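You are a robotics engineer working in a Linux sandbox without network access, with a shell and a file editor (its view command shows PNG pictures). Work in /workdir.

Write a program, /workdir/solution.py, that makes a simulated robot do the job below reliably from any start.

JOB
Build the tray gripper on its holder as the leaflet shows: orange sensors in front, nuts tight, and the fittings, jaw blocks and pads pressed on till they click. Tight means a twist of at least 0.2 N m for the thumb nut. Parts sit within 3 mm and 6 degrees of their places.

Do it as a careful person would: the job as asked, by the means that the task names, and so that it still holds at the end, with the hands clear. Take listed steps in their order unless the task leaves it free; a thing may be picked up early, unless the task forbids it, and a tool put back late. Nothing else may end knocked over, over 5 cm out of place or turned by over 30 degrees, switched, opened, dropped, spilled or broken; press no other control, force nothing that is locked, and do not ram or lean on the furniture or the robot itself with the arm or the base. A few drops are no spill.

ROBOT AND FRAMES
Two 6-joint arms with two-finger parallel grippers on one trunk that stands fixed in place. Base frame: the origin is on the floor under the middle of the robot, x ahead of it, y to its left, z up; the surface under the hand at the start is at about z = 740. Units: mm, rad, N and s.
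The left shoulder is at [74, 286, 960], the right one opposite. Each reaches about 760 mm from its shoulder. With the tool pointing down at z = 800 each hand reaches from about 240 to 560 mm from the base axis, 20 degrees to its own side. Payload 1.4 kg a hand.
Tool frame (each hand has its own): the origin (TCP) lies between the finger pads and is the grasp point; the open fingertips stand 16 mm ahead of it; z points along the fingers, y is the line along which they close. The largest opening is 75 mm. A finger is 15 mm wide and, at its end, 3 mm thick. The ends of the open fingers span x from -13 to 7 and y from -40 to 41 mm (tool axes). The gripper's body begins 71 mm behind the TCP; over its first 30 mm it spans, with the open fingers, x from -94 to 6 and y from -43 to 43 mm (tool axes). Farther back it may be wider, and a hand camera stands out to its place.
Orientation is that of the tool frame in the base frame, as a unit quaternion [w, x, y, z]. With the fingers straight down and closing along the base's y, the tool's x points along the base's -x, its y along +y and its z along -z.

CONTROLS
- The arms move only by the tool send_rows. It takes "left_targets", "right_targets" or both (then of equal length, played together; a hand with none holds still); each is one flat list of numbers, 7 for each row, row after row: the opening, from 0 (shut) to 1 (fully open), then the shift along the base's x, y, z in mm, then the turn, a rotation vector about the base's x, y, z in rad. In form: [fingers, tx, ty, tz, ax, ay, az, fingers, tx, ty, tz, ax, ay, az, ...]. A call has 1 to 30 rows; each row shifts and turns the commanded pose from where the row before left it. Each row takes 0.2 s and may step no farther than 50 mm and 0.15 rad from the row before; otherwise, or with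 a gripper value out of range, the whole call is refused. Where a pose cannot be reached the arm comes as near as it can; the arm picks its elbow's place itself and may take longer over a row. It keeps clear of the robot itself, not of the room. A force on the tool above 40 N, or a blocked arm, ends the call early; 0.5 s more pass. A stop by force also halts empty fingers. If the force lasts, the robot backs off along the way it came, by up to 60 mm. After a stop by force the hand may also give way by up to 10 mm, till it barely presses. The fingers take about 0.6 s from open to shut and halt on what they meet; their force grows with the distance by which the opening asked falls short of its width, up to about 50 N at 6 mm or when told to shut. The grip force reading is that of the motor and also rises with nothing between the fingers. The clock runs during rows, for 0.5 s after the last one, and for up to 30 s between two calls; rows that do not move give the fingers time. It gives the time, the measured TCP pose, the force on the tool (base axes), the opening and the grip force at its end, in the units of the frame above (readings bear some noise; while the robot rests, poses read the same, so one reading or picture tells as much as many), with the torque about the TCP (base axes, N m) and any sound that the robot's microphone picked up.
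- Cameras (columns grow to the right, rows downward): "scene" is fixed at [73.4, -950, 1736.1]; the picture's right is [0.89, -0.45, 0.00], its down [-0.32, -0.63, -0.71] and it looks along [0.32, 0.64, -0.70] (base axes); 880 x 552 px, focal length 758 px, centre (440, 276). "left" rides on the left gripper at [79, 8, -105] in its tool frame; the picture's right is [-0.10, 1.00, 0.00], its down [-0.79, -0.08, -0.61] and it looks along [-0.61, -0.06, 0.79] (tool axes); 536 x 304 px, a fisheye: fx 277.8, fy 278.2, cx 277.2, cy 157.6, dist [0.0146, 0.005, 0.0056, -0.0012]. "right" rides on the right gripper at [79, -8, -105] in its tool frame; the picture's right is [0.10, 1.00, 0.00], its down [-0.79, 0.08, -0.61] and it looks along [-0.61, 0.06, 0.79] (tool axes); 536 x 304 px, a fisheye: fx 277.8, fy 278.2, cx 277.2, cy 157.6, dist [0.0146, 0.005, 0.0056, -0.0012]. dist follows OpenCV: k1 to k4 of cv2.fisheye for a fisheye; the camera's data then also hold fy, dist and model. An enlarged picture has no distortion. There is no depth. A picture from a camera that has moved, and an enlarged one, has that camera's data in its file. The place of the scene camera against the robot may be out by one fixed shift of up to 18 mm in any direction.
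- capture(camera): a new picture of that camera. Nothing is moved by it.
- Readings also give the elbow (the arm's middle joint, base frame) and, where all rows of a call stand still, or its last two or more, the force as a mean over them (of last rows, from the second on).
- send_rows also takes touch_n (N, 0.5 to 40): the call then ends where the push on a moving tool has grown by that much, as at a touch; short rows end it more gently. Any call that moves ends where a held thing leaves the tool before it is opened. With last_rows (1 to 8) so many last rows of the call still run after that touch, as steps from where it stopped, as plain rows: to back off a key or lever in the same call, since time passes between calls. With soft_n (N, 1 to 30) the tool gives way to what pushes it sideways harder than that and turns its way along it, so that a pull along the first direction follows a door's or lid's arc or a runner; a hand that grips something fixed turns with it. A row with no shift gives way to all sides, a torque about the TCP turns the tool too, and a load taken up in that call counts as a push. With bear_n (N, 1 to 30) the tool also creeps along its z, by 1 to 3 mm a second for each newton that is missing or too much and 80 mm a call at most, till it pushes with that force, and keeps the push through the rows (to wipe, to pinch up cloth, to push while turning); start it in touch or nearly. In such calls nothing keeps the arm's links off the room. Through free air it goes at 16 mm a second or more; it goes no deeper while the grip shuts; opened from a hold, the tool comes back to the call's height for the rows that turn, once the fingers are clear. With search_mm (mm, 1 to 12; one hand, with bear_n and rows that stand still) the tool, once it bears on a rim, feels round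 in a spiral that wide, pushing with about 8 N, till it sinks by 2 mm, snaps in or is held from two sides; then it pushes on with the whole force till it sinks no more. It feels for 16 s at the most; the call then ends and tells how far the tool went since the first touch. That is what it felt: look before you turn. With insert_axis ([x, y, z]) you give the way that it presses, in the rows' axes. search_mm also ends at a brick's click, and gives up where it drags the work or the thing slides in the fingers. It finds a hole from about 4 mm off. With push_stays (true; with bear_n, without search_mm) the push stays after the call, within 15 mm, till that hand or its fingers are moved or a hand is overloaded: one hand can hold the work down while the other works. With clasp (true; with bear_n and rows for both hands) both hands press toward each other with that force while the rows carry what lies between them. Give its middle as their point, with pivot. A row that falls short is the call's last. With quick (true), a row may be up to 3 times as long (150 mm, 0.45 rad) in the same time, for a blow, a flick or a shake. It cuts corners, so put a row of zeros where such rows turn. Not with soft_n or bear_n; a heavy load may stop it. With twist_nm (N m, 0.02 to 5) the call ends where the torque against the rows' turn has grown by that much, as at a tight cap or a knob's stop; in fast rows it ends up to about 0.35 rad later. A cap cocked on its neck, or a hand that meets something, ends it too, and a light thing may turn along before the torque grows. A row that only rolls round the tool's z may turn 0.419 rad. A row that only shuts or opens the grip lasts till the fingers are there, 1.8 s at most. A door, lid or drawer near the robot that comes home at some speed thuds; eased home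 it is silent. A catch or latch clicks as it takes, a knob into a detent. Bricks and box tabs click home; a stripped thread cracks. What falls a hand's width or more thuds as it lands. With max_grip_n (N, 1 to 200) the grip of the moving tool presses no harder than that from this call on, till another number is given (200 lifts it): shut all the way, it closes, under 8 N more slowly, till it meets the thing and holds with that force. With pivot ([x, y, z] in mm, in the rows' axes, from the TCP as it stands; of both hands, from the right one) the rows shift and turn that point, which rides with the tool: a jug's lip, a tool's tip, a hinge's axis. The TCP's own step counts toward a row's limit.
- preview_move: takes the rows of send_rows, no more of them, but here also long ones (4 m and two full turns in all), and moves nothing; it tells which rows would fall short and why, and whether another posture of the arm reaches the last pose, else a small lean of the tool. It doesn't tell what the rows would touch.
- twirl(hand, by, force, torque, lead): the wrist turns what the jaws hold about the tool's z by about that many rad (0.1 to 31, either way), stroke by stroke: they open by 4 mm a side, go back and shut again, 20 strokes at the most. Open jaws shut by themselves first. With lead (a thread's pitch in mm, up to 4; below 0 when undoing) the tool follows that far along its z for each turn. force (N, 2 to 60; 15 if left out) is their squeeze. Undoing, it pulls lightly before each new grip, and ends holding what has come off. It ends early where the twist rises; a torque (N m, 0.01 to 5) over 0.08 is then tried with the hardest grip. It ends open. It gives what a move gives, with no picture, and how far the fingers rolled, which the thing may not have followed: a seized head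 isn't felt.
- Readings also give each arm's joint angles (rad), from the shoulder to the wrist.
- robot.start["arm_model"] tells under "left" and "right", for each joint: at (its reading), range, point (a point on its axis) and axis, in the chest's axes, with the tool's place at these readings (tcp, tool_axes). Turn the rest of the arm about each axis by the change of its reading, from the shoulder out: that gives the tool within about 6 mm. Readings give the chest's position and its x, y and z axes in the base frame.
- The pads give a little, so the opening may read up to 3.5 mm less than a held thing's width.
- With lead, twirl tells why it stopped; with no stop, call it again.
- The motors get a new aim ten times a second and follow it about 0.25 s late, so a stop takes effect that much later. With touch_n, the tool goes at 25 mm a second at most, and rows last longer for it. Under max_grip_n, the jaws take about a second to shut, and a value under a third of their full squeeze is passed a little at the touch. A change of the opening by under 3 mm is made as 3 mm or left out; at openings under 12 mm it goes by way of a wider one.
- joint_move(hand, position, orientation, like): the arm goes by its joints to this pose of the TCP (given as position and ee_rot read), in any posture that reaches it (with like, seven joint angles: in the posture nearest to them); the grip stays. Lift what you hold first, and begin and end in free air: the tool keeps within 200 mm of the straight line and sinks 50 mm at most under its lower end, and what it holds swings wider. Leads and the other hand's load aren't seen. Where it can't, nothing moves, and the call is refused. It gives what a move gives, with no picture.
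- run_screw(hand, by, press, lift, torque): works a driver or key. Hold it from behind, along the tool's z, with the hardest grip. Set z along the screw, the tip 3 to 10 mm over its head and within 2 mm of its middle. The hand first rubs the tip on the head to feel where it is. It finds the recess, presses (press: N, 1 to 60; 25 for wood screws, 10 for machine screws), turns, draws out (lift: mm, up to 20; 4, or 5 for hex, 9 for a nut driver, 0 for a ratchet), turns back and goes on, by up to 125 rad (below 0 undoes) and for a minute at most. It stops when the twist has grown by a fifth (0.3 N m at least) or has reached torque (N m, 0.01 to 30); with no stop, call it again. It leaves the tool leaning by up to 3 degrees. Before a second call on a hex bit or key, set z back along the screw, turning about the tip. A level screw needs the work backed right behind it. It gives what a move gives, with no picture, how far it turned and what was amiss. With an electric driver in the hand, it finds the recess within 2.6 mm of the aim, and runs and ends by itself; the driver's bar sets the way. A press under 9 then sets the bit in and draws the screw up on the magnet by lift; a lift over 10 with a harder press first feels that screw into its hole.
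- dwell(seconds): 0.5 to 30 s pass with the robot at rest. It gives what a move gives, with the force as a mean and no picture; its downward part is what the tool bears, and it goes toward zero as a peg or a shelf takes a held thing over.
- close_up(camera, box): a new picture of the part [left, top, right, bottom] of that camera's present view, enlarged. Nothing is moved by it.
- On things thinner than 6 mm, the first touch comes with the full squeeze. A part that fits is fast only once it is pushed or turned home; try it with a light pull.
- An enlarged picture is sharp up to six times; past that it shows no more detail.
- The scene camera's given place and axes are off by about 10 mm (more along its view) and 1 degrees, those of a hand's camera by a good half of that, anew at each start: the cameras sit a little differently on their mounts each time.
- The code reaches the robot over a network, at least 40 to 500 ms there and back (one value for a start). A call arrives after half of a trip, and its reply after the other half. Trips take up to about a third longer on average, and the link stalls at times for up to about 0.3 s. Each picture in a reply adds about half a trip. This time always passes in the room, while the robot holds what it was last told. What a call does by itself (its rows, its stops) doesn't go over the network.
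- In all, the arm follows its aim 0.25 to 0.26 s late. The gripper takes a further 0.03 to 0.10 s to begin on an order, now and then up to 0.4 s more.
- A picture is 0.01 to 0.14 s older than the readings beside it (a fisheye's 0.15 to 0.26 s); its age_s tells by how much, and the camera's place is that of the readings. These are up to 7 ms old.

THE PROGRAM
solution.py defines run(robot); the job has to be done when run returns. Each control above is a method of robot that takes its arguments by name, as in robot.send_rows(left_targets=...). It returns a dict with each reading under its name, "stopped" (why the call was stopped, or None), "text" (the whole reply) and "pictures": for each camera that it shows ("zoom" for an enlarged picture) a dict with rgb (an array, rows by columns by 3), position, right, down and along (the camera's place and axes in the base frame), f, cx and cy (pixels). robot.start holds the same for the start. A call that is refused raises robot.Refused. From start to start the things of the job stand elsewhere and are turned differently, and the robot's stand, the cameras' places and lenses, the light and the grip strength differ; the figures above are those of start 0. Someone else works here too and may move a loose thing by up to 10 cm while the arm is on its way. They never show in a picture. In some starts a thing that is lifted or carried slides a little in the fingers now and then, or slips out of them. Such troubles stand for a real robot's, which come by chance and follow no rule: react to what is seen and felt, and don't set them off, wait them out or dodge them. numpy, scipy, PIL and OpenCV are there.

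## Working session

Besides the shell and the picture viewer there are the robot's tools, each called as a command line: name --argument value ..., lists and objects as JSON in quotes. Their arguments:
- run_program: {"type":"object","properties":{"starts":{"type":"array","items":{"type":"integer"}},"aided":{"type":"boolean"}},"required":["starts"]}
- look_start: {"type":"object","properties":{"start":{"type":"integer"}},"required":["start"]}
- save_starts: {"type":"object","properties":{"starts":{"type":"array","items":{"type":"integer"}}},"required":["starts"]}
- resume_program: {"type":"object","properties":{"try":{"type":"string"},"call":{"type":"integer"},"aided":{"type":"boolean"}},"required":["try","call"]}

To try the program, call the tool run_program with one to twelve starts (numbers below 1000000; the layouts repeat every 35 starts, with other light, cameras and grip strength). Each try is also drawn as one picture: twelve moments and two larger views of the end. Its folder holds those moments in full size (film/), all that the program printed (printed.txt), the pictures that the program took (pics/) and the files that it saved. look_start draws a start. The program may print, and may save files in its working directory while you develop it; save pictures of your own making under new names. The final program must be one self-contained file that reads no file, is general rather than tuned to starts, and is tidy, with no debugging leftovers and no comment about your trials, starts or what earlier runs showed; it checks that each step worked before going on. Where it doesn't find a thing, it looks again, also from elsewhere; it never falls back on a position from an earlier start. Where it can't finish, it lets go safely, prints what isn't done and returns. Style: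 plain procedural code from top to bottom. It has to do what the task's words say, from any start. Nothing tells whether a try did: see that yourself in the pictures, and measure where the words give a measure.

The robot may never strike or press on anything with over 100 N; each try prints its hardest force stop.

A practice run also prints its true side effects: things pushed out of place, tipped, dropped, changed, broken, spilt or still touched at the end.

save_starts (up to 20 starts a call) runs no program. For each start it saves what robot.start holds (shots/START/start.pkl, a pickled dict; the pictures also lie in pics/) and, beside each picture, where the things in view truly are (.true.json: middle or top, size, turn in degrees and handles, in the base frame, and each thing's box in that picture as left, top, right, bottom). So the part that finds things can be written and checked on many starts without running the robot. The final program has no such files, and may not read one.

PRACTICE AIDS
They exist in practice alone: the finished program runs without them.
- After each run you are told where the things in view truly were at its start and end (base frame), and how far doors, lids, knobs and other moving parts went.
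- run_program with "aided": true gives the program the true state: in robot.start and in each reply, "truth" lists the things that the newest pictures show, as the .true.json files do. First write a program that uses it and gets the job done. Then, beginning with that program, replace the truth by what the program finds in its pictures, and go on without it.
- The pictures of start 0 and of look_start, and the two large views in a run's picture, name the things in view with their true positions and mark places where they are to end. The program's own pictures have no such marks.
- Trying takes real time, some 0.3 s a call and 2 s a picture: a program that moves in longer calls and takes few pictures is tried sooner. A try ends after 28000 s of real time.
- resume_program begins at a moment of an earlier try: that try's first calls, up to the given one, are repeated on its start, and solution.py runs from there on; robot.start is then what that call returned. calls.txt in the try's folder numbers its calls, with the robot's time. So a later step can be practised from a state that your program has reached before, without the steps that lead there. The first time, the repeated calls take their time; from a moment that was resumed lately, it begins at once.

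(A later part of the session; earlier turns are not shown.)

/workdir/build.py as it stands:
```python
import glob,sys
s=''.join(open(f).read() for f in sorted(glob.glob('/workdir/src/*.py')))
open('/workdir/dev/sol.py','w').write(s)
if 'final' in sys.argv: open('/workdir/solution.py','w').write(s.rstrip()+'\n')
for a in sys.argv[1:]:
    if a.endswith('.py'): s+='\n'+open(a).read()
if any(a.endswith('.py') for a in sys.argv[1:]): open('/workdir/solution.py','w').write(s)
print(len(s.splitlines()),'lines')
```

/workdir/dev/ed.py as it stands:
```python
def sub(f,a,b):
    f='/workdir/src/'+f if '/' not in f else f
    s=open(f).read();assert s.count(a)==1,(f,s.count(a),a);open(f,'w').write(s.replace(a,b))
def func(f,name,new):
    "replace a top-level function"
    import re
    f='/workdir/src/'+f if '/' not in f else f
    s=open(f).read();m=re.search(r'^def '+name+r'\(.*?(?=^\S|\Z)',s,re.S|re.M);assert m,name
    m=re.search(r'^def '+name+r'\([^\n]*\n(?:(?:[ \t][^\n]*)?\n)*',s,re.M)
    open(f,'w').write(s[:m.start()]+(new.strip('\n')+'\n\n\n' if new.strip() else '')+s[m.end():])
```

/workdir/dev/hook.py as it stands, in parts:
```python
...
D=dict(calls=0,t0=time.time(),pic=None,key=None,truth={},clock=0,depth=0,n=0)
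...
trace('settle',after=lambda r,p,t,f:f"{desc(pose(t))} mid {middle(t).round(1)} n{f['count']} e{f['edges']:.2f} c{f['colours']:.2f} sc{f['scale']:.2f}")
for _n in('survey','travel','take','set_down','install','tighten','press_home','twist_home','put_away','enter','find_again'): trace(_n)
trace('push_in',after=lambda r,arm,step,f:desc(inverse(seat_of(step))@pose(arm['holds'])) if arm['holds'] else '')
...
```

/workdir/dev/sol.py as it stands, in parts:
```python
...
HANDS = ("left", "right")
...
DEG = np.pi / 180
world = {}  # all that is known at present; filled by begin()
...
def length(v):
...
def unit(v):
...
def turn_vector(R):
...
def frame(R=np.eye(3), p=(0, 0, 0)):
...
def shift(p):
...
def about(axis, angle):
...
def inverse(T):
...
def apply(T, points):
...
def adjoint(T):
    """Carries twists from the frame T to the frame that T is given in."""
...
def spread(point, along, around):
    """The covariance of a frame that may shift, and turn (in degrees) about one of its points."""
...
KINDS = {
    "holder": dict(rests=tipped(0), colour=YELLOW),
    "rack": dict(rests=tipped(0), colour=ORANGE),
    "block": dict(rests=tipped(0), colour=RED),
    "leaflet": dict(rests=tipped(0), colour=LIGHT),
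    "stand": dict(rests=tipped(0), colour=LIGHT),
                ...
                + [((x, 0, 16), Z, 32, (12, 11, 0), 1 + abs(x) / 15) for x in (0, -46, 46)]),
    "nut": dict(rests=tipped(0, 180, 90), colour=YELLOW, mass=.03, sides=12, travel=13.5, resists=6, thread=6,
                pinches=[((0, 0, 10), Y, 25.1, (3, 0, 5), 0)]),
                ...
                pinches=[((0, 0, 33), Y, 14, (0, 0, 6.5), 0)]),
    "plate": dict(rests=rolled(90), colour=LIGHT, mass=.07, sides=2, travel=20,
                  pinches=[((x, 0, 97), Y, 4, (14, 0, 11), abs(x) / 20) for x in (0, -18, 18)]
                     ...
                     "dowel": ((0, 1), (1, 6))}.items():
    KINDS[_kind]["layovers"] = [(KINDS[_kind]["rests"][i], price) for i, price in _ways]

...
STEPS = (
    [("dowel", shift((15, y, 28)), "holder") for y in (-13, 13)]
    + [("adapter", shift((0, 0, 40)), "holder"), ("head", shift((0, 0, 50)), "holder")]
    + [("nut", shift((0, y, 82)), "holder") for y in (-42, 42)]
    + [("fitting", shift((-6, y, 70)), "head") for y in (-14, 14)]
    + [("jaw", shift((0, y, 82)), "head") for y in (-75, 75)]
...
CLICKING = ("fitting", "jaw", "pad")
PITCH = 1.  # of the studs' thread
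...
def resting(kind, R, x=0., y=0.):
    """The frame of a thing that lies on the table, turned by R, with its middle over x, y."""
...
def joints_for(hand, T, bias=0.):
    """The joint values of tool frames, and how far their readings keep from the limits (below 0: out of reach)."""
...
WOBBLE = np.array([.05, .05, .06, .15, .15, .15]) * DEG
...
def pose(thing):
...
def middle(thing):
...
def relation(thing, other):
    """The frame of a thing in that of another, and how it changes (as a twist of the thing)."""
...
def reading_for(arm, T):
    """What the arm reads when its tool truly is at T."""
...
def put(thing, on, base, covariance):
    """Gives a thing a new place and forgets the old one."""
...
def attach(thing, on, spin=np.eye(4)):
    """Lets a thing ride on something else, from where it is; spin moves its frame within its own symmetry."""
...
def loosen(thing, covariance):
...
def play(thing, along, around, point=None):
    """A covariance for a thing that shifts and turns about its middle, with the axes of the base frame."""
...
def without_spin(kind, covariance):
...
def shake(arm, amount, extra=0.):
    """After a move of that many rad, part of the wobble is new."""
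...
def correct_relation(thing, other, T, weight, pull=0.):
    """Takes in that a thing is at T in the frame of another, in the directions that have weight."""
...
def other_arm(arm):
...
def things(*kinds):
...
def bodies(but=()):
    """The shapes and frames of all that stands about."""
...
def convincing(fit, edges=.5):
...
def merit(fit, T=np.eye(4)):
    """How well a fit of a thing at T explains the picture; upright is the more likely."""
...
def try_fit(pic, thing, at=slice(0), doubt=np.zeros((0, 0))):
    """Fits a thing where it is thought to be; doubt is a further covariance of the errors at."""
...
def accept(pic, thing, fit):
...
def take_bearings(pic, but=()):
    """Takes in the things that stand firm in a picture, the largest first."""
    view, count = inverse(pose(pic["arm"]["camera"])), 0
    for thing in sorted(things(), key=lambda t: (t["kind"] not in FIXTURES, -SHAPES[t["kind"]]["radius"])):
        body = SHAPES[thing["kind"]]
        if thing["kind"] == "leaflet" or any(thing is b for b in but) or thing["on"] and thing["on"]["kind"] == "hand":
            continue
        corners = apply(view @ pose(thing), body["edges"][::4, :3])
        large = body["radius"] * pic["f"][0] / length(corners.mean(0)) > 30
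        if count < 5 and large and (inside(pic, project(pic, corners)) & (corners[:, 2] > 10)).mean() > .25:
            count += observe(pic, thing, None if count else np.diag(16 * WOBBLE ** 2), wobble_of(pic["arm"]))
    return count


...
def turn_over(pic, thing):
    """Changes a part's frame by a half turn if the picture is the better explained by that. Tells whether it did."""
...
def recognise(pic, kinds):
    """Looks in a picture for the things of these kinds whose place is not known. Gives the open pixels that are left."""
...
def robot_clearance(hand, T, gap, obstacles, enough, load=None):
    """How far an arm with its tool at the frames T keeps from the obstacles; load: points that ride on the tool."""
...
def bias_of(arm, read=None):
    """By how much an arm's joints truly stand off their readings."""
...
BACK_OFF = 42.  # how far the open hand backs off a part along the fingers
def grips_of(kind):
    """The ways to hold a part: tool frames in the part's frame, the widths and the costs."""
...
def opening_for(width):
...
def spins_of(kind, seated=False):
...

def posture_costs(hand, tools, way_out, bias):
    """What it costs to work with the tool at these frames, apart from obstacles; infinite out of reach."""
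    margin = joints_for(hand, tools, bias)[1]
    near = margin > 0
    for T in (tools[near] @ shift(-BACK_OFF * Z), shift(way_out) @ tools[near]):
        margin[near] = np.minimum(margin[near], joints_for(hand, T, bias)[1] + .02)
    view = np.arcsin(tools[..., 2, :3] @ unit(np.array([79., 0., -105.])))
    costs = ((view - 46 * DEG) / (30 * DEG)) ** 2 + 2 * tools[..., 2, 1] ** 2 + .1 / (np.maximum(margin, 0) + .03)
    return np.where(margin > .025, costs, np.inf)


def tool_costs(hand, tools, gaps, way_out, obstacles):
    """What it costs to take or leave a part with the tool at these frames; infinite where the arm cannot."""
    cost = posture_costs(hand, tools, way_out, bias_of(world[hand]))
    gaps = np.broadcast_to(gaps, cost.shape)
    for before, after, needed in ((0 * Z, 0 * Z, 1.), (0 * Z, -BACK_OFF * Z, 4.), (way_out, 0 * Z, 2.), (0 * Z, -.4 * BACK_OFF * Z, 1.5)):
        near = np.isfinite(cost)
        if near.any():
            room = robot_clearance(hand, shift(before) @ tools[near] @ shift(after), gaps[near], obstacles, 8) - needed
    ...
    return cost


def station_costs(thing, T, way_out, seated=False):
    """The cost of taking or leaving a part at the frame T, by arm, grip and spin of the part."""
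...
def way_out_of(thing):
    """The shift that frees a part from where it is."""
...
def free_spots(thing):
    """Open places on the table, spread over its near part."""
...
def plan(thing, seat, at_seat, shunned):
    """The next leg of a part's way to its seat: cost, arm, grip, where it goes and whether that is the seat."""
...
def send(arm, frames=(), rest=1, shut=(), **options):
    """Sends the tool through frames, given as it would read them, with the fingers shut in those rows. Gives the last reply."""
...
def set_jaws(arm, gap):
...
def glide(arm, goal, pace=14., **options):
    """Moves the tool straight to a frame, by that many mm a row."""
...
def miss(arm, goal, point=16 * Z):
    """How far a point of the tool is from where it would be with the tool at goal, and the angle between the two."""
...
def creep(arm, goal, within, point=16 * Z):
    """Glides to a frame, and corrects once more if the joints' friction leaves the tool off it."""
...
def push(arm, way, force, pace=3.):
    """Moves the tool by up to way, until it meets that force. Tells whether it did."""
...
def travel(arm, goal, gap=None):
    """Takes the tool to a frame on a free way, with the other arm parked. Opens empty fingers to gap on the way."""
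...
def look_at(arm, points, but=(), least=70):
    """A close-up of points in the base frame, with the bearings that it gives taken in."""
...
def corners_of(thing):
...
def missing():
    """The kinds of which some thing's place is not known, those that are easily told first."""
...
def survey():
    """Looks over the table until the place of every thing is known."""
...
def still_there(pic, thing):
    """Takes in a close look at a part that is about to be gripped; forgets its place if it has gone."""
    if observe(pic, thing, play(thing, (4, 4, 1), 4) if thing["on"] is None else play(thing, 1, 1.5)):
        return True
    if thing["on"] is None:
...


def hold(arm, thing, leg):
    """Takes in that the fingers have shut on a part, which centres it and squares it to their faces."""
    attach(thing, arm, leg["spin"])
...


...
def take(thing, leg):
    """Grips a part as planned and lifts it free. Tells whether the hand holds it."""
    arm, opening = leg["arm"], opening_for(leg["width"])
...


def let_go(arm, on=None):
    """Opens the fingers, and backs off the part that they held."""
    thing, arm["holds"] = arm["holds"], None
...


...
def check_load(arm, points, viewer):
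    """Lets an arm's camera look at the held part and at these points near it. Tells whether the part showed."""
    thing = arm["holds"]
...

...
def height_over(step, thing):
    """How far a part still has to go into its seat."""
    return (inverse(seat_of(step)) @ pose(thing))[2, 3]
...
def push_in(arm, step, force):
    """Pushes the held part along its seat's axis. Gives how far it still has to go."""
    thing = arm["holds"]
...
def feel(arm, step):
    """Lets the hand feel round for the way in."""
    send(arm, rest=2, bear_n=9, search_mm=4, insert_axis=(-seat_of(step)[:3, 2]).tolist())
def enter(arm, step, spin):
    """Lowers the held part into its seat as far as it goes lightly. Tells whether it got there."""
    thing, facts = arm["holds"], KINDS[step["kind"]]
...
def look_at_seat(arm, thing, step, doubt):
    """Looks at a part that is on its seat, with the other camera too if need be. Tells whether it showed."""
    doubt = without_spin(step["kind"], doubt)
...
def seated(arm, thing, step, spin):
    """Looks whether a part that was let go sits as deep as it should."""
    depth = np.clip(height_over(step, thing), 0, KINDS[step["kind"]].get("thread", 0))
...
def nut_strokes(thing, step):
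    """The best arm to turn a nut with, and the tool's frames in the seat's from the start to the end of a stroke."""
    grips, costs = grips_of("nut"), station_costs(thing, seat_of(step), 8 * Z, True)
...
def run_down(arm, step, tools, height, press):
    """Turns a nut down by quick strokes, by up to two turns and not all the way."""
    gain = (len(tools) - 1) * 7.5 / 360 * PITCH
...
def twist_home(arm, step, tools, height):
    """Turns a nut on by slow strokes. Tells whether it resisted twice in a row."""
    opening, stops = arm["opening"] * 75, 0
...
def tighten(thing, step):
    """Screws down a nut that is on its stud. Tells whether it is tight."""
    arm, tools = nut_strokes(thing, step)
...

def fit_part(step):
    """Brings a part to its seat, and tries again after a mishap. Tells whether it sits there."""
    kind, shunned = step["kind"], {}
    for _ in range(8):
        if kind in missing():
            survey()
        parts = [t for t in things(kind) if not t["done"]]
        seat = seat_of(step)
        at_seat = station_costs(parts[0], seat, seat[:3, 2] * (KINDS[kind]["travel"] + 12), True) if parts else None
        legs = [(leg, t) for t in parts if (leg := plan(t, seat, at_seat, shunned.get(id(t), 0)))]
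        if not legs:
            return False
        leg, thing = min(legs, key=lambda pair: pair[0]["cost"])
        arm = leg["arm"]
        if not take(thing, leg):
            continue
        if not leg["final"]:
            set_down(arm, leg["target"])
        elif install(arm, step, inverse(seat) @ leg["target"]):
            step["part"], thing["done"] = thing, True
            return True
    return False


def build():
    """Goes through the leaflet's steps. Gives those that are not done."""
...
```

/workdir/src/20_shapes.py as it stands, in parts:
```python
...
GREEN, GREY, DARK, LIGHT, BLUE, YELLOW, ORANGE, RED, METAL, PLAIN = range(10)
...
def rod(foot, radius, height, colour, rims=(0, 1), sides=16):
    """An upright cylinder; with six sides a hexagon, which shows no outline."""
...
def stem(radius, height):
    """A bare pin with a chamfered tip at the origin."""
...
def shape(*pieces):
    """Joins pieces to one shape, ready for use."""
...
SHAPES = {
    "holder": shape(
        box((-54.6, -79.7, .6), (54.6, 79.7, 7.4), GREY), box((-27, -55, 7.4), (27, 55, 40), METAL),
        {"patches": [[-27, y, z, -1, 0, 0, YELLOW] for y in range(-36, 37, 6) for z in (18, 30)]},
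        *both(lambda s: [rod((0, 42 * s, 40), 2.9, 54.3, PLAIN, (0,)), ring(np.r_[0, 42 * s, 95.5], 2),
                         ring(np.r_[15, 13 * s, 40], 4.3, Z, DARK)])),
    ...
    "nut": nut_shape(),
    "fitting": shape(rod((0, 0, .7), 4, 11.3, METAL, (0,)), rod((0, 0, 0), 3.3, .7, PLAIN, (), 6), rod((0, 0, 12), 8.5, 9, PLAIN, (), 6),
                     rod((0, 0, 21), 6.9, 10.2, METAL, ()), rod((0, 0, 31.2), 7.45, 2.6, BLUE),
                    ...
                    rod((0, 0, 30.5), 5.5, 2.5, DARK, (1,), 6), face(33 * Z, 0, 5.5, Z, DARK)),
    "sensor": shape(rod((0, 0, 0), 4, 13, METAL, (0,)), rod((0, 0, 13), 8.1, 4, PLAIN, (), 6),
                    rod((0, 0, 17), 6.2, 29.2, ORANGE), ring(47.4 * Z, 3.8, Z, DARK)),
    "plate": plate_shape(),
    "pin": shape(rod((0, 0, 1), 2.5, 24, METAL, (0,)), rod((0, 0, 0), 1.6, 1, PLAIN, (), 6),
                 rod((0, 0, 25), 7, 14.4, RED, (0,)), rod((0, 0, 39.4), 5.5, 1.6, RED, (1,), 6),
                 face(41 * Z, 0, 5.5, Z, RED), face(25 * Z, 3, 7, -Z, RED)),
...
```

View /workdir/tmp/a.png

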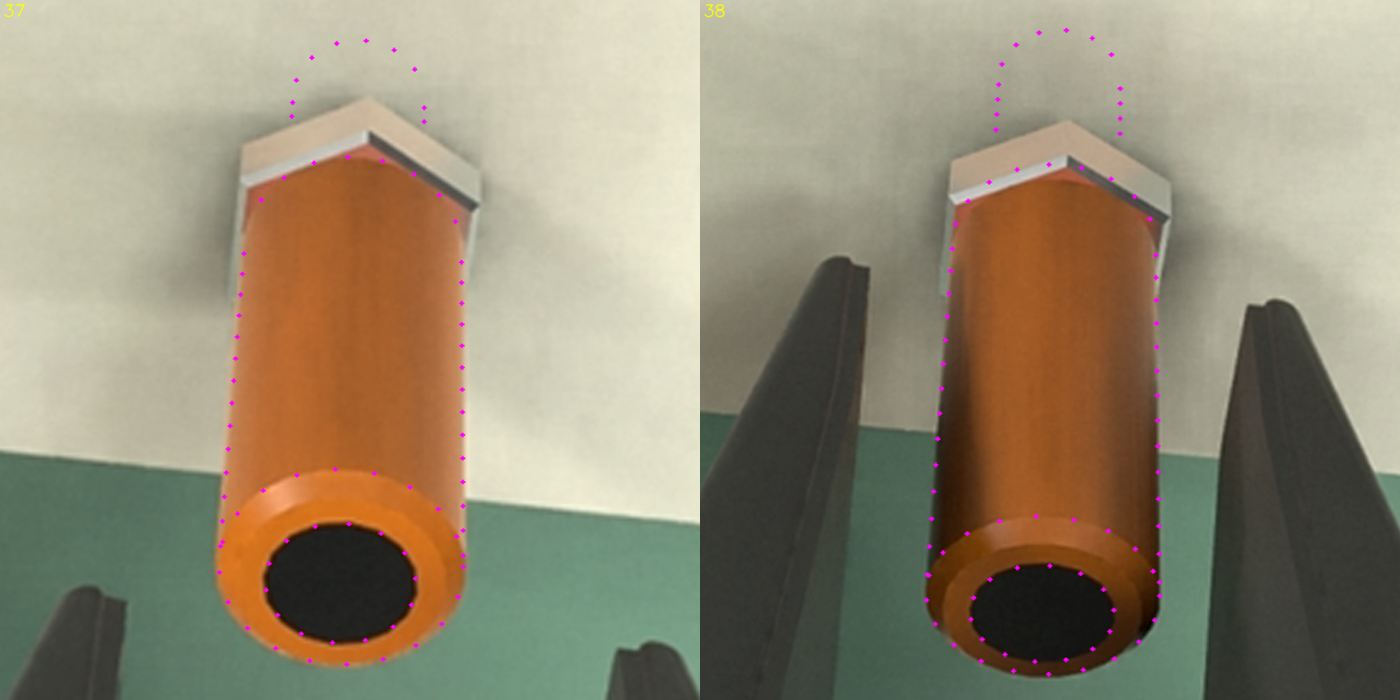

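```bash
cd /workdir/dev && python3 - <<'E'
from ed import *
sub('20_shapes.py','"sensor": shape(rod((0, 0, 0), 4, 13, METAL, (0,)), rod','"sensor": shape(*stem(4, 13), rod')
sub('20_shapes.py','''"fitting": shape(rod((0, 0, .7), 4, 11.3, METAL, (0,)), rod((0, 0, 0), 3.3, .7, PLAIN, (), 6), rod((0, 0, 12), 8.5, 9, PLAIN, (), 6),''','''"fitting": shape(*stem(4, 12), rod((0, 0, 12), 8.5, 9, PLAIN, (), 6),''')
sub('20_shapes.py','''"pin": shape(rod((0, 0, 1), 2.5, 24, METAL, (0,)), rod((0, 0, 0), 1.6, 1, PLAIN, (), 6),
                 rod((0, 0, 25)''','''"pin": shape(*stem(2.5, 25), rod((0, 0, 25)''')
func('50_vision.py','observe','''
def observe(pic, thing, doubts=(), at=None):
    """Takes in what a picture shows of a thing, even if its place (or the errors at) changed by one of these covariances."""
    fit, at, change = try_fit(pic, thing), at or thing["at"], 0.
    for doubt in doubts:
        plausible = convincing(fit) and fit["surprise"] < 14
        if plausible and convincing(fit, .85):
            break
        other = try_fit(pic, thing, at, doubt)
        if convincing(other) and (merit(other) - merit(fit)) / (2 + .04 * other["count"]) > (1 if plausible else -1):
            fit, change = other, doubt
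    if not convincing(fit) or fit["surprise"] > 30:
        return False
    world["P"][at, at] += change
    accept(pic, thing, fit)
    return True
''')
sub('50_vision.py','None if count else np.diag(16 * WOBBLE ** 2), wobble_of','[] if count else [np.diag(16 * WOBBLE ** 2)], wobble_of')
func('60_plan.py','posture_costs','''
def posture_costs(hand, tools, way_out, bias, slack=0.):
    """What it costs to work with the tool at these frames, apart from obstacles; infinite out of reach."""
    margin = joints_for(hand, tools, bias)[1] + .04 * slack
    near = margin > 0
    for T in (tools[near] @ shift(-BACK_OFF * Z), shift(way_out) @ tools[near]):
        margin[near] = np.minimum(margin[near], joints_for(hand, T, bias)[1] + .02 + .04 * slack)
    view = np.arcsin(tools[..., 2, :3] @ unit(np.array([79., 0., -105.])))
    costs = ((view - 46 * DEG) / (30 * DEG)) ** 2 + 2 * tools[..., 2, 1] ** 2 + .1 / (np.maximum(margin, 0) + .03)
    return np.where(margin > .025, costs, np.inf)
''')
func('60_plan.py','tool_costs','''
def tool_costs(hand, tools, gaps, way_out, obstacles, slack=0.):
    """What it costs to take or leave a part with the tool at these frames; infinite where the arm cannot.
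    A slack of 1 gives up the safety margins."""
    cost = posture_costs(hand, tools, way_out, bias_of(world[hand]), slack)
    gaps = np.broadcast_to(gaps, cost.shape)
    for before, after, needed in ((0 * Z, 0 * Z, 1.), (0 * Z, -BACK_OFF * Z, 4.), (way_out, 0 * Z, 2.), (0 * Z, -.4 * BACK_OFF * Z, 1.5)):
        near = np.isfinite(cost)
        if near.any():
            room = robot_clearance(hand, shift(before) @ tools[near] @ shift(after), gaps[near], obstacles, 8) - needed + 1.3 * slack
            cost[near] += np.where(room > 0, .5 / (np.abs(room) + .3), np.inf)
    return cost
''')
E
cat > /workdir/src/80_work.py <<'E'
# ---------------------------------------------------------------------------------- taking and leaving parts

def still_there(pic, thing):
    """Takes in a close look at a part that is about to be gripped; forgets its place if it has gone."""
    if observe(pic, thing, [play(thing, (4, 4, 1), 4) if thing["on"] is None else play(thing, 1, 1.5)]):
        return True
    if thing["on"] is None:
        thing["known"] = False
        recognise(pic, [thing["kind"]])
    return False


def hold(arm, thing, leg):
    """Takes in that the fingers have shut on a part, which centres it and squares it to their faces."""
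    attach(thing, arm, leg["spin"])
    A = adjoint(leg["grip"])
    loosen(thing, A @ spread(np.zeros(3), (.25, 2, .25), (2.5, .6, 2.5)) @ A.T)
    B = adjoint(inverse(leg["grip"]))
    correct_relation(thing, arm, inverse(leg["grip"]), B.T @ np.diag([0, .15 ** -2, 0, (.3 * DEG) ** -2, 0, (.3 * DEG) ** -2]) @ B)
    arm.update(holds=thing, width=leg["width"])


def back_off(arm):
    glide(arm, pose(arm) @ shift(-BACK_OFF * Z), rest=2)


def take(thing, leg):
    """Grips a part as planned and lifts it free. Tells whether the hand holds it."""
    arm, opening = leg["arm"], opening_for(leg["width"])
    planned = pose(thing) @ leg["spin"] @ leg["grip"]
    if not travel(arm, planned @ shift(-BACK_OFF * Z), opening):
        return False
    pic = look_at(arm, np.vstack([corners_of(thing), pose(arm)[:3, 3]]), [thing])
    if not still_there(pic, thing) or thing["on"] is None and turn_over(pic, thing):
        return False
    tool = pose(thing) @ leg["spin"] @ leg["grip"]
    if length(tool[:3, 3] - planned[:3, 3]) > 2.5:
        if not np.isfinite(tool_costs(arm["name"], tool[None], opening, way_out_of(thing), bodies(but=[thing]), .5)[0]):
            return False
        glide(arm, tool @ shift(-.8 * BACK_OFF * Z))
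    if (glide(arm, tool @ shift(-2 * Z), 10)["stopped"]
            or not still_there(look_at(arm, np.vstack([corners_of(thing), pose(arm)[:3, 3]]), [thing]), thing)):
        back_off(arm)
        return False
    creep(arm, pose(thing) @ leg["spin"] @ leg["grip"], .8)
    way_out = way_out_of(thing)
    set_jaws(arm, 0)
    if not -4.5 < arm["gap"] - leg["width"] < 1.5:
        set_jaws(arm, opening)
        back_off(arm)
        return False
    hold(arm, thing, leg)
    glide(arm, shift(way_out) @ pose(arm), 10, rest=0)
    return arm["holds"] is thing and check_load(arm, pose(arm)[:3, 3], arm)


def let_go(arm, on=None):
    """Opens the fingers, and backs off the part that they held."""
    thing, arm["holds"] = arm["holds"], None
    attach(thing, on)
    set_jaws(arm, opening_for(arm["width"]))
    back_off(arm)


def tool_for(arm, T):
    """The tool frames that bring the held part to T."""
    return T @ inverse(relation(arm["holds"], arm)[0])


def leaving_costs(arm, places, way_out):
    """What it costs to leave the held part, as it now sits in the fingers, at these frames."""
    return tool_costs(arm["name"], tool_for(arm, places), opening_for(arm["width"]), way_out, bodies(but=[arm["holds"]]), 1.)


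def slips(arm):
    """The covariances of a short slide of the held part between the fingers, and of a long one downward."""
    A, down = adjoint(inverse(relation(arm["holds"], arm)[0])), np.r_[pose(arm)[2, :3] * [1, 0, 1], 0, 0, 0]
    short = spread(np.zeros(3), (2.5, .1, 2.5), (.3, 6, .3))
    return [A @ covariance @ A.T for covariance in (short, 2 * short + 100 * np.outer(down, down))]


def check_load(arm, points, viewer, trusted=False):
    """Lets an arm's camera look at the held part and at these points near it. Tells whether the part showed."""
    thing = arm["holds"]
    if thing is None:
        return False
    pic = look_at(viewer, np.vstack([corners_of(thing), corners_of(thing) - 10 * Z, points]), least=70 if viewer is arm else 45)
    loosen(thing, slips(arm)[0] / 150)
    return observe(pic, thing, [] if trusted else slips(arm))


def set_down(arm, target):
    """Sets the held part down on the table at that frame. Tells whether it did."""
    thing = arm["holds"]
    if not (travel(arm, tool_for(arm, shift(30 * Z) @ target)) or arm["holds"] and travel(arm, tool_for(arm, shift(20 * Z) @ target))):
        return False
    check_load(arm, target[:3, 3], arm)
    if not np.isfinite(leaving_costs(arm, target[None], 20 * Z)[0]):
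        return False
    glide(arm, tool_for(arm, shift(4 * Z) @ target), 10, rest=0)
    if arm["holds"]:
        push(arm, -9 * Z, 4, 2.5)
    if arm["holds"] is None:
        return False
    let_go(arm)
    put(thing, None, resting(thing["kind"], target, *middle(thing)[:2]), np.eye(6))
    put(thing, None, pose(thing), play(thing, (2, 2, .3), (.3, .3, 2)))
    return True


def put_away(arm):
    """Sets the held part down wherever it can. Tells whether the hand is empty."""
    thing = arm["holds"]
    kind, spots = thing["kind"], free_spots(thing)
    ways = KINDS[kind]["layovers"] + [(rest, 12) for rest in KINDS[kind]["rests"]]
    places = np.array([resting(kind, about(Z, yaw * DEG) @ rest, *spot) for rest, _ in ways for spot in spots for yaw in range(0, 360, 30)])
    spins = spins_of(kind)[::2 if KINDS[kind]["sides"] > 2 else 1]
    prices = np.repeat([price for _, price in ways], len(places) // len(ways) * len(spins)) + 0.
    places = (places[:, None] @ spins).reshape(-1, 4, 4)
    for _ in range(4):
        costs = leaving_costs(arm, places, 30 * Z) + prices
        best = costs.argmin()
        if not np.isfinite(costs[best]) or set_down(arm, places[best]) or arm["holds"] is None:
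            break
        prices += 4 * (length(places[:, :2, 3] - places[best, :2, 3]) < 60)
    return arm["holds"] is None


# ---------------------------------------------------------------------------------- putting parts in

def seat_of(step):
    return pose(step["on"]) @ step["seat"]


def way_to(step, beyond=12.):
    """The shift from a seat to where a part is clear of it by that much."""
    return seat_of(step)[:3, 2] * (KINDS[step["kind"]]["travel"] + beyond)


def height_over(step, thing):
    """How far a part still has to go into its seat."""
    return (inverse(seat_of(step)) @ pose(thing))[2, 3]


def bring(arm, step):
    """Takes the held part to its seat and looks at both from two sides. Gives the spin that it is to go in with, or None."""
    spins, depth = spins_of(step["kind"], True), KINDS[step["kind"]]["travel"]
    for _ in range(3):
        if arm["holds"] is None:
            return None
        turned = length(turn_vector((inverse(pose(arm["holds"])) @ seat_of(step) @ spins)[:, :3, :3]))
        costs = leaving_costs(arm, seat_of(step) @ spins, way_to(step)) + .3 * turned
        if not np.isfinite(costs.min()):
            return None
        place = seat_of(step) @ spins[costs.argmin()]
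        beyond = next((b for b in (26, 19) if np.isfinite(leaving_costs(arm, place[None], way_to(step, b))[0])), 12)
        there = travel(arm, tool_for(arm, shift(way_to(step, beyond)) @ place))
        mouth = apply(seat_of(step), np.array([[-12, -12, depth], [12, 12, depth]]))
        seen = check_load(arm, mouth, arm)
        if (there and (check_load(arm, mouth, other_arm(arm), seen) or seen)
                and np.isfinite(leaving_costs(arm, (seat_of(step) @ spins[costs.argmin()])[None], way_to(step))[0])):
            return spins[costs.argmin()]
    return None


def aim(arm, step, spin):
    """Sets the held part right before the mouth of its seat."""
    thing, depth = arm["holds"], KINDS[step["kind"]]["travel"]
    if height_over(step, thing) < depth + 14 or miss(arm, tool_for(arm, seat_of(step) @ shift(height_over(step, thing) * Z) @ spin))[0] > 4:
        glide(arm, tool_for(arm, shift(way_to(step, 10)) @ seat_of(step) @ spin))
    if arm["holds"]:
        glide(arm, tool_for(arm, shift(way_to(step, 3.5)) @ seat_of(step) @ spin))
        look_at(arm, np.vstack([corners_of(thing), apply(seat_of(step), np.array([[-12, -12, depth], [12, 12, depth]]))]))
    if arm["holds"]:
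        creep(arm, tool_for(arm, shift(way_to(step, 2)) @ seat_of(step) @ spin), .6)


def push_in(arm, step, force):
    """Pushes the held part along its seat's axis. Gives how far it still has to go."""
    thing = arm["holds"]
    if thing is None:
        return np.inf
    push(arm, -seat_of(step)[:3, 2] * (height_over(step, thing) + 4 + 1.2 * force), force, 3 if force < 10 else 4.5)
    shake(arm, 0, force / 20)
    return height_over(step, thing)


def feel(arm, step):
    """Lets the hand feel round for the way in."""
    send(arm, rest=2, bear_n=9, search_mm=4, insert_axis=(-seat_of(step)[:3, 2]).tolist())


def enter(arm, step):
    """Lowers the held part into its seat as far as it goes lightly. Tells whether it got there."""
    facts = KINDS[step["kind"]]
    deep_enough = facts.get("resists", 0) + 1.8
    height = push_in(arm, step, 5)
    for _ in range(3):
        if deep_enough < height < facts["travel"] - 2 and arm["holds"]:
            height = push_in(arm, step, 9)
        if height > deep_enough and arm["holds"]:
            feel(arm, step)
            before, height = height, push_in(arm, step, 5)
            if height > before - 2:
                break
    return height < deep_enough and arm["holds"] is not None


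def look_at_seat(arm, thing, step, doubt):
    """Looks at a part that is on its seat, with the other camera too if need be. Tells whether it showed."""
    doubt = without_spin(step["kind"], doubt)
    return any(observe(look_at(viewer, corners_of(thing), [thing], 70 if viewer is arm else 45), thing, [doubt])
               for viewer in (arm, other_arm(arm)))


def seated(arm, thing, step, spin):
    """Looks whether a part that was let go sits as deep as it should."""
    depth = np.clip(height_over(step, thing), 0, KINDS[step["kind"]].get("thread", 0))
    sigma = spread(np.zeros(3), (.25, .25, .5), KINDS[step["kind"]].get("play", (1, 1, .6)))
    put(thing, step["on"], step["seat"] @ shift(depth * Z) @ spin, without_spin(step["kind"], sigma))
    if not look_at_seat(arm, thing, step, spread(np.zeros(3), (.8, .8, 4), 3)):
        thing.update(known=False, on=None)
    return thing["known"] and height_over(step, thing) < depth + 1.6


def nut_strokes(thing, step):
    """The best arm to turn a nut with, and the tool's frames in the seat's from the start to the end of a stroke."""
    grips, costs = grips_of("nut"), station_costs(thing, seat_of(step), 8 * Z, True)
    totals = np.cumsum([np.roll(costs, k, axis=-1) for k in range(14)], axis=0)
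    counts = np.arange(14)[:, None, None, None]
    costs = totals / (counts + 1) + grips["costs"][:, None] + 50 / (counts + 1e-3)
    count, hand, grip, first = np.unravel_index(costs[2:].argmin(), costs[2:].shape)
    if not np.isfinite(costs[2:].min()):
        return None, None
    angles = (first - np.linspace(0, count + 2, 2 * count + 5)) * 15 * DEG
    return world[HANDS[hand]], about(Z, angles) @ grips["frames"][grip]


def nut_readings(arm, step, tools, height):
    return [reading_for(arm, seat_of(step) @ shift(height * Z) @ T) for T in tools]


def run_down(arm, step, tools, height, press):
    """Turns a nut down by quick strokes, by up to two turns and not all the way."""
    gain = (len(tools) - 1) * 7.5 / 360 * PITCH
    tools = tools[np.linspace(0, len(tools) - 1, (len(tools) + 1) // 3 + 1).round().astype(int)]
    for _ in range(int(np.clip(height - .4, gain, 2.2 * PITCH) / gain + 1e-6)):
        turning = [arm["read"]] + nut_readings(arm, step, tools[1:], height - press)
        height -= gain
        send(arm, turning + turning[-1:] * 2 + nut_readings(arm, step, tools[-2::-1], height), shut=range(len(turning) + 1), quick=True)


def twist_home(arm, step, tools, height):
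    """Turns a nut on by slow strokes. Tells whether it resisted twice in a row."""
    opening, stops = arm["opening"] * 75, 0
    for _ in range(int(100 / len(tools)) + 2):
        set_jaws(arm, 0)
        stopped = send(arm, nut_readings(arm, step, tools[1::1], height), twist_nm=.3 + .1 * (stops > 0))["stopped"]
        stops = stops + 1 if stopped and "torque" in stopped else 0
        set_jaws(arm, opening)
        here = np.argmin([miss(arm, seat_of(step) @ T)[1] for T in tools])
        height = max(height - here * 7.5 / 360 * PITCH, 0)
        send(arm, nut_readings(arm, step, [*tools[here:0:-2], tools[0]], height), quick=True)
        if stops == 2:
            return True
    return False


def tighten(thing, step):
    """Screws down a nut that is on its stud. Tells whether it is tight."""
    arm, tools = nut_strokes(thing, step)
    if arm is None or not travel(arm, seat_of(step) @ shift(height_over(step, thing) * Z) @ tools[0] @ shift(-BACK_OFF * Z), 39):
        return False
    before, tight = np.inf, False
    for _ in range(10):
        loosen(thing, spread(np.zeros(3), (.1, .1, 1), (.2, .2, 15)))
        if not look_at_seat(arm, thing, step, spread(np.zeros(3), (.3, .3, 3), 1)):
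            break
        height = height_over(step, thing)
        if tight and height < .7:
            back_off(arm)
            return True
        creep(arm, seat_of(step) @ shift(height * Z) @ tools[0], 1.5)
        if height > 1:
            run_down(arm, step, tools, height, 2 * (height > 4 and not .3 < before - height < 4))
        tight, before = height <= 1 and twist_home(arm, step, tools, height), height
    back_off(arm)
    return False


def press_home(arm, step):
    """Presses the held part on, ever harder, till it clicks."""
    for force in (12, 17, 22, 27):
        if world["clicks"] == step["clicks"] and arm["holds"]:
            push_in(arm, step, force)


def press_on_top(thing, step):
    """Presses a part that is on its seat home with the shut fingertips, till it clicks."""
    top = SHAPES[step["kind"]]["high"][2]
    tools = np.array([shift(top * Z) @ about(Z, yaw * DEG) @ about(Y, (180 - tilt) * DEG) @ shift(-16 * Z - 6 * np.sign(tilt) * X * (abs(tilt) > 5))
                      for yaw in range(0, 360, 15) for tilt in range(-36, 55, 9)])
    tools = shift((pose(thing)[:3, 3] - seat_of(step)[:3, 3]) + 3 * seat_of(step)[:3, 2]) @ seat_of(step) @ tools
    costs = np.array([tool_costs(hand, tools, 0., 10 * Z, bodies(but=[thing])) + 6 * (1 + tools[:, 2, 2]) for hand in HANDS])
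    hand, best = np.unravel_index(costs.argmin(), costs.shape)
    arm, tool = world[HANDS[hand]], inverse(pose(thing)) @ tools[best]
    if not np.isfinite(costs.min()) or not travel(arm, shift(14 * Z) @ tools[best], 0):
        return
    observe(look_at(arm, corners_of(thing), [thing]), thing)
    creep(arm, pose(thing) @ tool, 1.)
    for force in (16, 23, 30):
        if world["clicks"] == step["clicks"]:
            push(arm, -seat_of(step)[:3, 2] * (10 + 1.2 * force), force, 4.5)
    glide(arm, shift(30 * Z) @ pose(thing) @ tool, rest=2)
    seated(arm, thing, step, np.eye(4))


def install(arm, step):
    """Puts the held part into its seat. Tells whether it was left there."""
    thing = arm["holds"]
    for _ in range(3):
        spin = bring(arm, step)
        if spin is None:
            return False
        aim(arm, step, spin)
        step["clicks"] = world["clicks"]
        if enter(arm, step):
            break
        if arm["holds"]:
            glide(arm, shift(way_to(step, 14 - height_over(step, thing))) @ pose(arm), 8)
    else:
        return False
    if step["kind"] in CLICKING:
        press_home(arm, step)
    if arm["holds"] is None:
        return False
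    let_go(arm, step["on"])
    deep = seated(arm, thing, step, spin)
    if thing["known"] and step["kind"] != "nut":
        attach(thing, step["on"], inverse(spin))
    return deep or thing["known"] and step["kind"] in CLICKING and height_over(step, thing) < KINDS[step["kind"]]["travel"] - 2


def make_fast(thing, step):
    """Tightens a nut, or presses on a part that has not yet clicked. Tells whether the part is fast."""
    if step["kind"] == "nut":
        return tighten(thing, step) or thing["known"] and tighten(thing, step)
    for _ in range(2):
        if step["kind"] in CLICKING and world["clicks"] == step["clicks"] and thing["known"]:
            press_on_top(thing, step)
    return step["kind"] not in CLICKING or world["clicks"] > step["clicks"]


E
python3 - <<'E'
from ed import *
func('90_run.py','fit_part','''
def fit_part(step):
    """Brings a part to its seat, and tries again in other ways after a mishap. Tells whether it sits there."""
    kind, grips = step["kind"], grips_of(step["kind"])
    shunned = np.zeros((2, len(grips["frames"])))
    for _ in range(10):
        if kind in missing():
            survey()
        parts = [t for t in things(kind) if not t["done"]]
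        at_seat = station_costs(parts[0], seat_of(step), way_to(step), True) if parts else None
        legs = [(leg, t) for t in parts if (leg := plan(t, seat_of(step), at_seat, shunned))]
        if not legs:
            return False
        leg, thing = min(legs, key=lambda pair: pair[0]["cost"])
        arm = leg["arm"]
        worked = take(thing, leg) and (install(arm, step) if leg["final"] else set_down(arm, leg["target"]))
        if worked and leg["final"] and make_fast(thing, step):
            step["part"], thing["done"] = thing, True
            return True
        if arm["holds"] and not put_away(arm):
            return False
        if not worked:
            shunned[HANDS.index(arm["name"])] += 1.5 * (grips["frames"][:, :3, 2] @ leg["grip"][:3, 2] > .97)
    return False
''')
sub('25_parts.py','resists=6, thread=6,','resists=6, thread=6, play=(1, 1, 8),')
sub('25_parts.py','mass=.07, sides=2, travel=20,','mass=.07, sides=2, travel=20, play=(1.6, .5, .4),')
sub('/workdir/dev/hook.py',"'enter','find_again')","'enter','bring','press_on_top','check_load','find_again')")
E
cat > e1.py <<'E'
def main():
    for s,(kind,place,under) in zip(world['steps'],STEPS): s['place']=place
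    build()
_fp=fit_part
def fit_part(step):
    D['tries']=0
    return _fp(step)
_tk=take
def take(*a):
    D['tries']+=1
    if D['tries']>3: raise Exception('too many tries')
    return _tk(*a)
E
cd .. && python3 build.py dev/hook.py dev/e1.py && python3 -m pyflakes dev/sol.py; ls snaps | wc -l
```

```text
2031 lines
23
python3.13: No module named pyflakes
```

resume_program --try "015_start0" --call 366

```text
start 0: the program crashed; ended at 660 s after 0 calls; force stops 1, the hardest at 40 N; side effects: none; picture: runs/016_start0/film.png
truly, at the start (base frame, mm): adapter plate middle [550.0, 69.0, 745.0], turned 164.0 degrees; gripper head middle [370.0, 222.0, 760.0], turned 110.0 degrees; dowel pin middle [256.0, -340.0, 755.0], turned 124.0 degrees; finger plate middle [490.0, -243.0, 799.0], turned -90.0 degrees; lock pin middle [435.0, -374.0, 764.0], turned 90.0 degrees; tray sensor middle [301.0, -354.0, 768.0], turned -90.0 degrees; rubber buffer middle [252.0, -224.0, 757.0], turned -43.0 degrees; dowel pin middle [384.0, -195.0, 755.0], turned 56.0 degrees; finger plate middle [490.0, -287.0, 799.0], turned -90.0 degrees; lock pin middle [435.0, -426.0, 764.0], turned 90.0 degrees; tray sensor middle [349.0, -354.0, 768.0], turned -90.0 degrees; rubber buffer middle [527.0, -151.0, 756.0], turned -81.0 degrees; thumb nut middle [318.0, -47.0, 747.0], turned -47.0 degrees; air fitting middle [301.0, -306.0, 763.0], turned -90.0 degrees; jaw block middle [586.0, 166.0, 756.0], turned -90.0 degrees; finger pad middle [567.0, -321.0, 749.0], turned 140.0 degrees
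truly, at the end (base frame, mm): adapter plate middle [430.0, -49.0, 785.0], turned -90.0 degrees; gripper head middle [430.0, -49.0, 810.0], turned -90.0 degrees; finger plate middle [490.0, -241.0, 799.0], turned -90.0 degrees; lock pin middle [435.0, -374.0, 764.0], turned 90.0 degrees; tray sensor middle [301.0, -354.0, 768.0], turned -90.0 degrees; rubber buffer middle [252.0, -224.0, 757.0], turned -43.0 degrees; finger plate middle [490.0, -287.0, 799.0], turned -90.0 degrees; lock pin middle [435.0, -426.0, 764.0], turned 90.0 degrees; tray sensor middle [349.0, -354.0, 768.0], turned -90.0 degrees; rubber buffer middle [478.0, -126.0, 765.0], turned -95.0 degrees; thumb nut middle [430.0, -92.0, 829.0], turned -54.0 degrees; air fitting middle [424.0, -35.0, 827.0], turned 6.0 degrees; jaw block middle [557.0, 88.0, 756.0], turned -92.0 degrees; finger pad middle [567.0, -321.0, 749.0], turned 140.0 degrees; thumb nut middle [430.0, -8.0, 829.0], turned 105.0 degrees; air fitting middle [423.0, -63.0, 827.0], turned -15.0 degrees
Traceback (most recent call last):
  File "solution.py", line 2014, in run
    world.clear();world.update(_nearest(robot.start),robot=rob,grips={});note(robot.start);D['key']=_key(robot.start);D['keycall']=0
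                               ~~~~~~~~^^^^^^^^^^^^^
  File "solution.py", line 1928, in _nearest
    L('RESUME',best[:2]);return best[2]
               ~~~~^^^^
TypeError: 'NoneType' object is not subscriptable

Traceback (most recent call last):
  File "solution.py", line 2018, in run
    flush();report();print('real %.0f s, clock %.0f, calls %d, pics %d'%(time.time()-D['t0'],D['clock'],D['calls'],D['n']))
            ~~~~~~^^
  File "solution.py", line 2003, in report
    for t in things():
             ~~~~~~^^
  File "solution.py", line 598, in things
    return [t for t in world["things"] if t["known"] and (not kinds or t["kind"] in kinds)]
                       ~~~~~^^^^^^^^^^
KeyError: 'things'
```

```bash
cd /workdir
cat > dev/e1.py <<'E'
SKIP=('dowel','nut','fitting','buffer')
def main():
    world['steps']=[s for s in world['steps'] if s['kind'] not in SKIP]
    build()
_fp=fit_part
def fit_part(step):
    D['tries']=0
    return _fp(step)
_tk=take
def take(*a):
    D['tries']+=1
    if D['tries']>5: raise Exception('too many tries')
    return _tk(*a)
E
python3 build.py dev/hook.py dev/e1.py
```

```text
2032 lines
```

run_program --starts '[1,2]' --aided true

```text
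start 1: the program ran to its end; ended at 704 s after 382 calls; force stops 0; side effects: none; picture: runs/017_start1/film.png
truly, at the start (base frame, mm): adapter plate middle [484.0, 504.0, 745.0], turned -47.0 degrees; gripper head middle [433.0, 327.0, 760.0], turned -108.0 degrees; dowel pin middle [560.0, -353.0, 755.0], turned 118.0 degrees; finger plate middle [540.0, -93.0, 799.0], turned -90.0 degrees; lock pin middle [485.0, -224.0, 764.0], turned 90.0 degrees; tray sensor middle [351.0, -204.0, 768.0], turned -90.0 degrees; rubber buffer middle [516.0, -336.0, 757.0], turned -105.0 degrees; dowel pin middle [386.0, -2.0, 755.0], turned -171.0 degrees; finger plate middle [540.0, -137.0, 799.0], turned -90.0 degrees; lock pin middle [485.0, -276.0, 764.0], turned 90.0 degrees; tray sensor middle [399.0, -204.0, 768.0], turned -90.0 degrees; rubber buffer middle [564.0, -17.0, 756.0], turned -94.0 degrees; thumb nut middle [307.0, 183.0, 747.0], turned -176.0 degrees; air fitting middle [351.0, -156.0, 763.0], turned -90.0 degrees; jaw block middle [560.0, 186.0, 752.0], turned -160.0 degrees; finger pad middle [573.0, -185.0, 749.0], turned 104.0 degrees
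truly, at the end (base frame, mm): adapter plate middle [480.0, 99.0, 785.0], turned -90.0 degrees; gripper head middle [480.0, 99.0, 810.0], turned -90.0 degrees; dowel pin middle [560.0, -353.0, 755.0], turned 118.0 degrees; finger plate middle [479.0, 175.0, 889.0], turned -88.0 degrees; lock pin middle [480.0, 182.0, 844.0], turned 180.0 degrees; tray sensor middle [433.0, 173.0, 865.0], turned -89.0 degrees; rubber buffer middle [516.0, -336.0, 757.0], turned -105.0 degrees; dowel pin middle [386.0, -2.0, 755.0], turned -171.0 degrees; finger plate middle [481.0, 25.0, 889.0], turned -90.0 degrees; lock pin middle [481.0, 16.0, 844.0], turned 2.0 degrees; tray sensor middle [434.0, 24.0, 865.0], turned -90.0 degrees; rubber buffer middle [564.0, -17.0, 756.0], turned -94.0 degrees; thumb nut middle [307.0, 183.0, 747.0], turned -176.0 degrees; air fitting middle [351.0, -156.0, 763.0], turned -90.0 degrees; jaw block middle [480.0, 174.0, 838.0], turned -88.0 degrees; finger pad middle [481.0, 26.0, 943.0], turned 90.0 degrees
missing []
real 990 s, clock 703, calls 382, pics 138

start 2: the program ran to its end; ended at 50 s after 29 calls; force stops 0; side effects: none; picture: runs/017_start2/film.png
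truly, at the start (base frame, mm): adapter plate middle [596.0, 23.0, 745.0], turned -151.0 degrees; gripper head middle [442.0, 385.0, 760.0], turned 97.0 degrees; dowel pin middle [349.0, -51.0, 755.0], turned -63.0 degrees; finger plate middle [540.0, -193.0, 799.0], turned -90.0 degrees; lock pin middle [485.0, -324.0, 764.0], turned 90.0 degrees; tray sensor middle [351.0, -304.0, 768.0], turned -90.0 degrees; rubber buffer middle [475.0, -163.0, 757.0], turned -26.0 degrees; dowel pin middle [294.0, 37.0, 755.0], turned 69.0 degrees; finger plate middle [540.0, -237.0, 799.0], turned -90.0 degrees; lock pin middle [485.0, -376.0, 764.0], turned 90.0 degrees; tray sensor middle [399.0, -304.0, 768.0], turned -90.0 degrees; rubber buffer middle [546.0, -128.0, 756.0], turned -173.0 degrees; thumb nut middle [305.0, 82.0, 747.0], turned -139.0 degrees; air fitting middle [351.0, -256.0, 763.0], turned -90.0 degrees; jaw block middle [495.0, 236.0, 756.0], turned -67.0 degrees; finger pad middle [607.0, -313.0, 749.0], turned -105.0 degrees
truly, at the end (base frame, mm): adapter plate middle [596.0, 23.0, 745.0], turned -151.0 degrees; gripper head middle [442.0, 385.0, 760.0], turned 97.0 degrees; dowel pin middle [349.0, -51.0, 755.0], turned -63.0 degrees; finger plate middle [540.0, -193.0, 799.0], turned -90.0 degrees; lock pin middle [485.0, -324.0, 764.0], turned 90.0 degrees; tray sensor middle [351.0, -304.0, 768.0], turned -90.0 degrees; rubber buffer middle [475.0, -163.0, 757.0], turned -26.0 degrees; dowel pin middle [294.0, 37.0, 755.0], turned 69.0 degrees; finger plate middle [540.0, -237.0, 799.0], turned -90.0 degrees; lock pin middle [485.0, -376.0, 764.0], turned 90.0 degrees; tray sensor middle [399.0, -304.0, 768.0], turned -90.0 degrees;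 rubber buffer middle [546.0, -128.0, 756.0], turned -173.0 degrees; thumb nut middle [305.0, 82.0, 747.0], turned -139.0 degrees; air fitting middle [351.0, -256.0, 763.0], turned -90.0 degrees; jaw block middle [495.0, 236.0, 756.0], turned -67.0 degrees; finger pad middle [607.0, -313.0, 749.0], turned -105.0 degrees
missing []
real 58 s, clock 48, calls 29, pics 20
```

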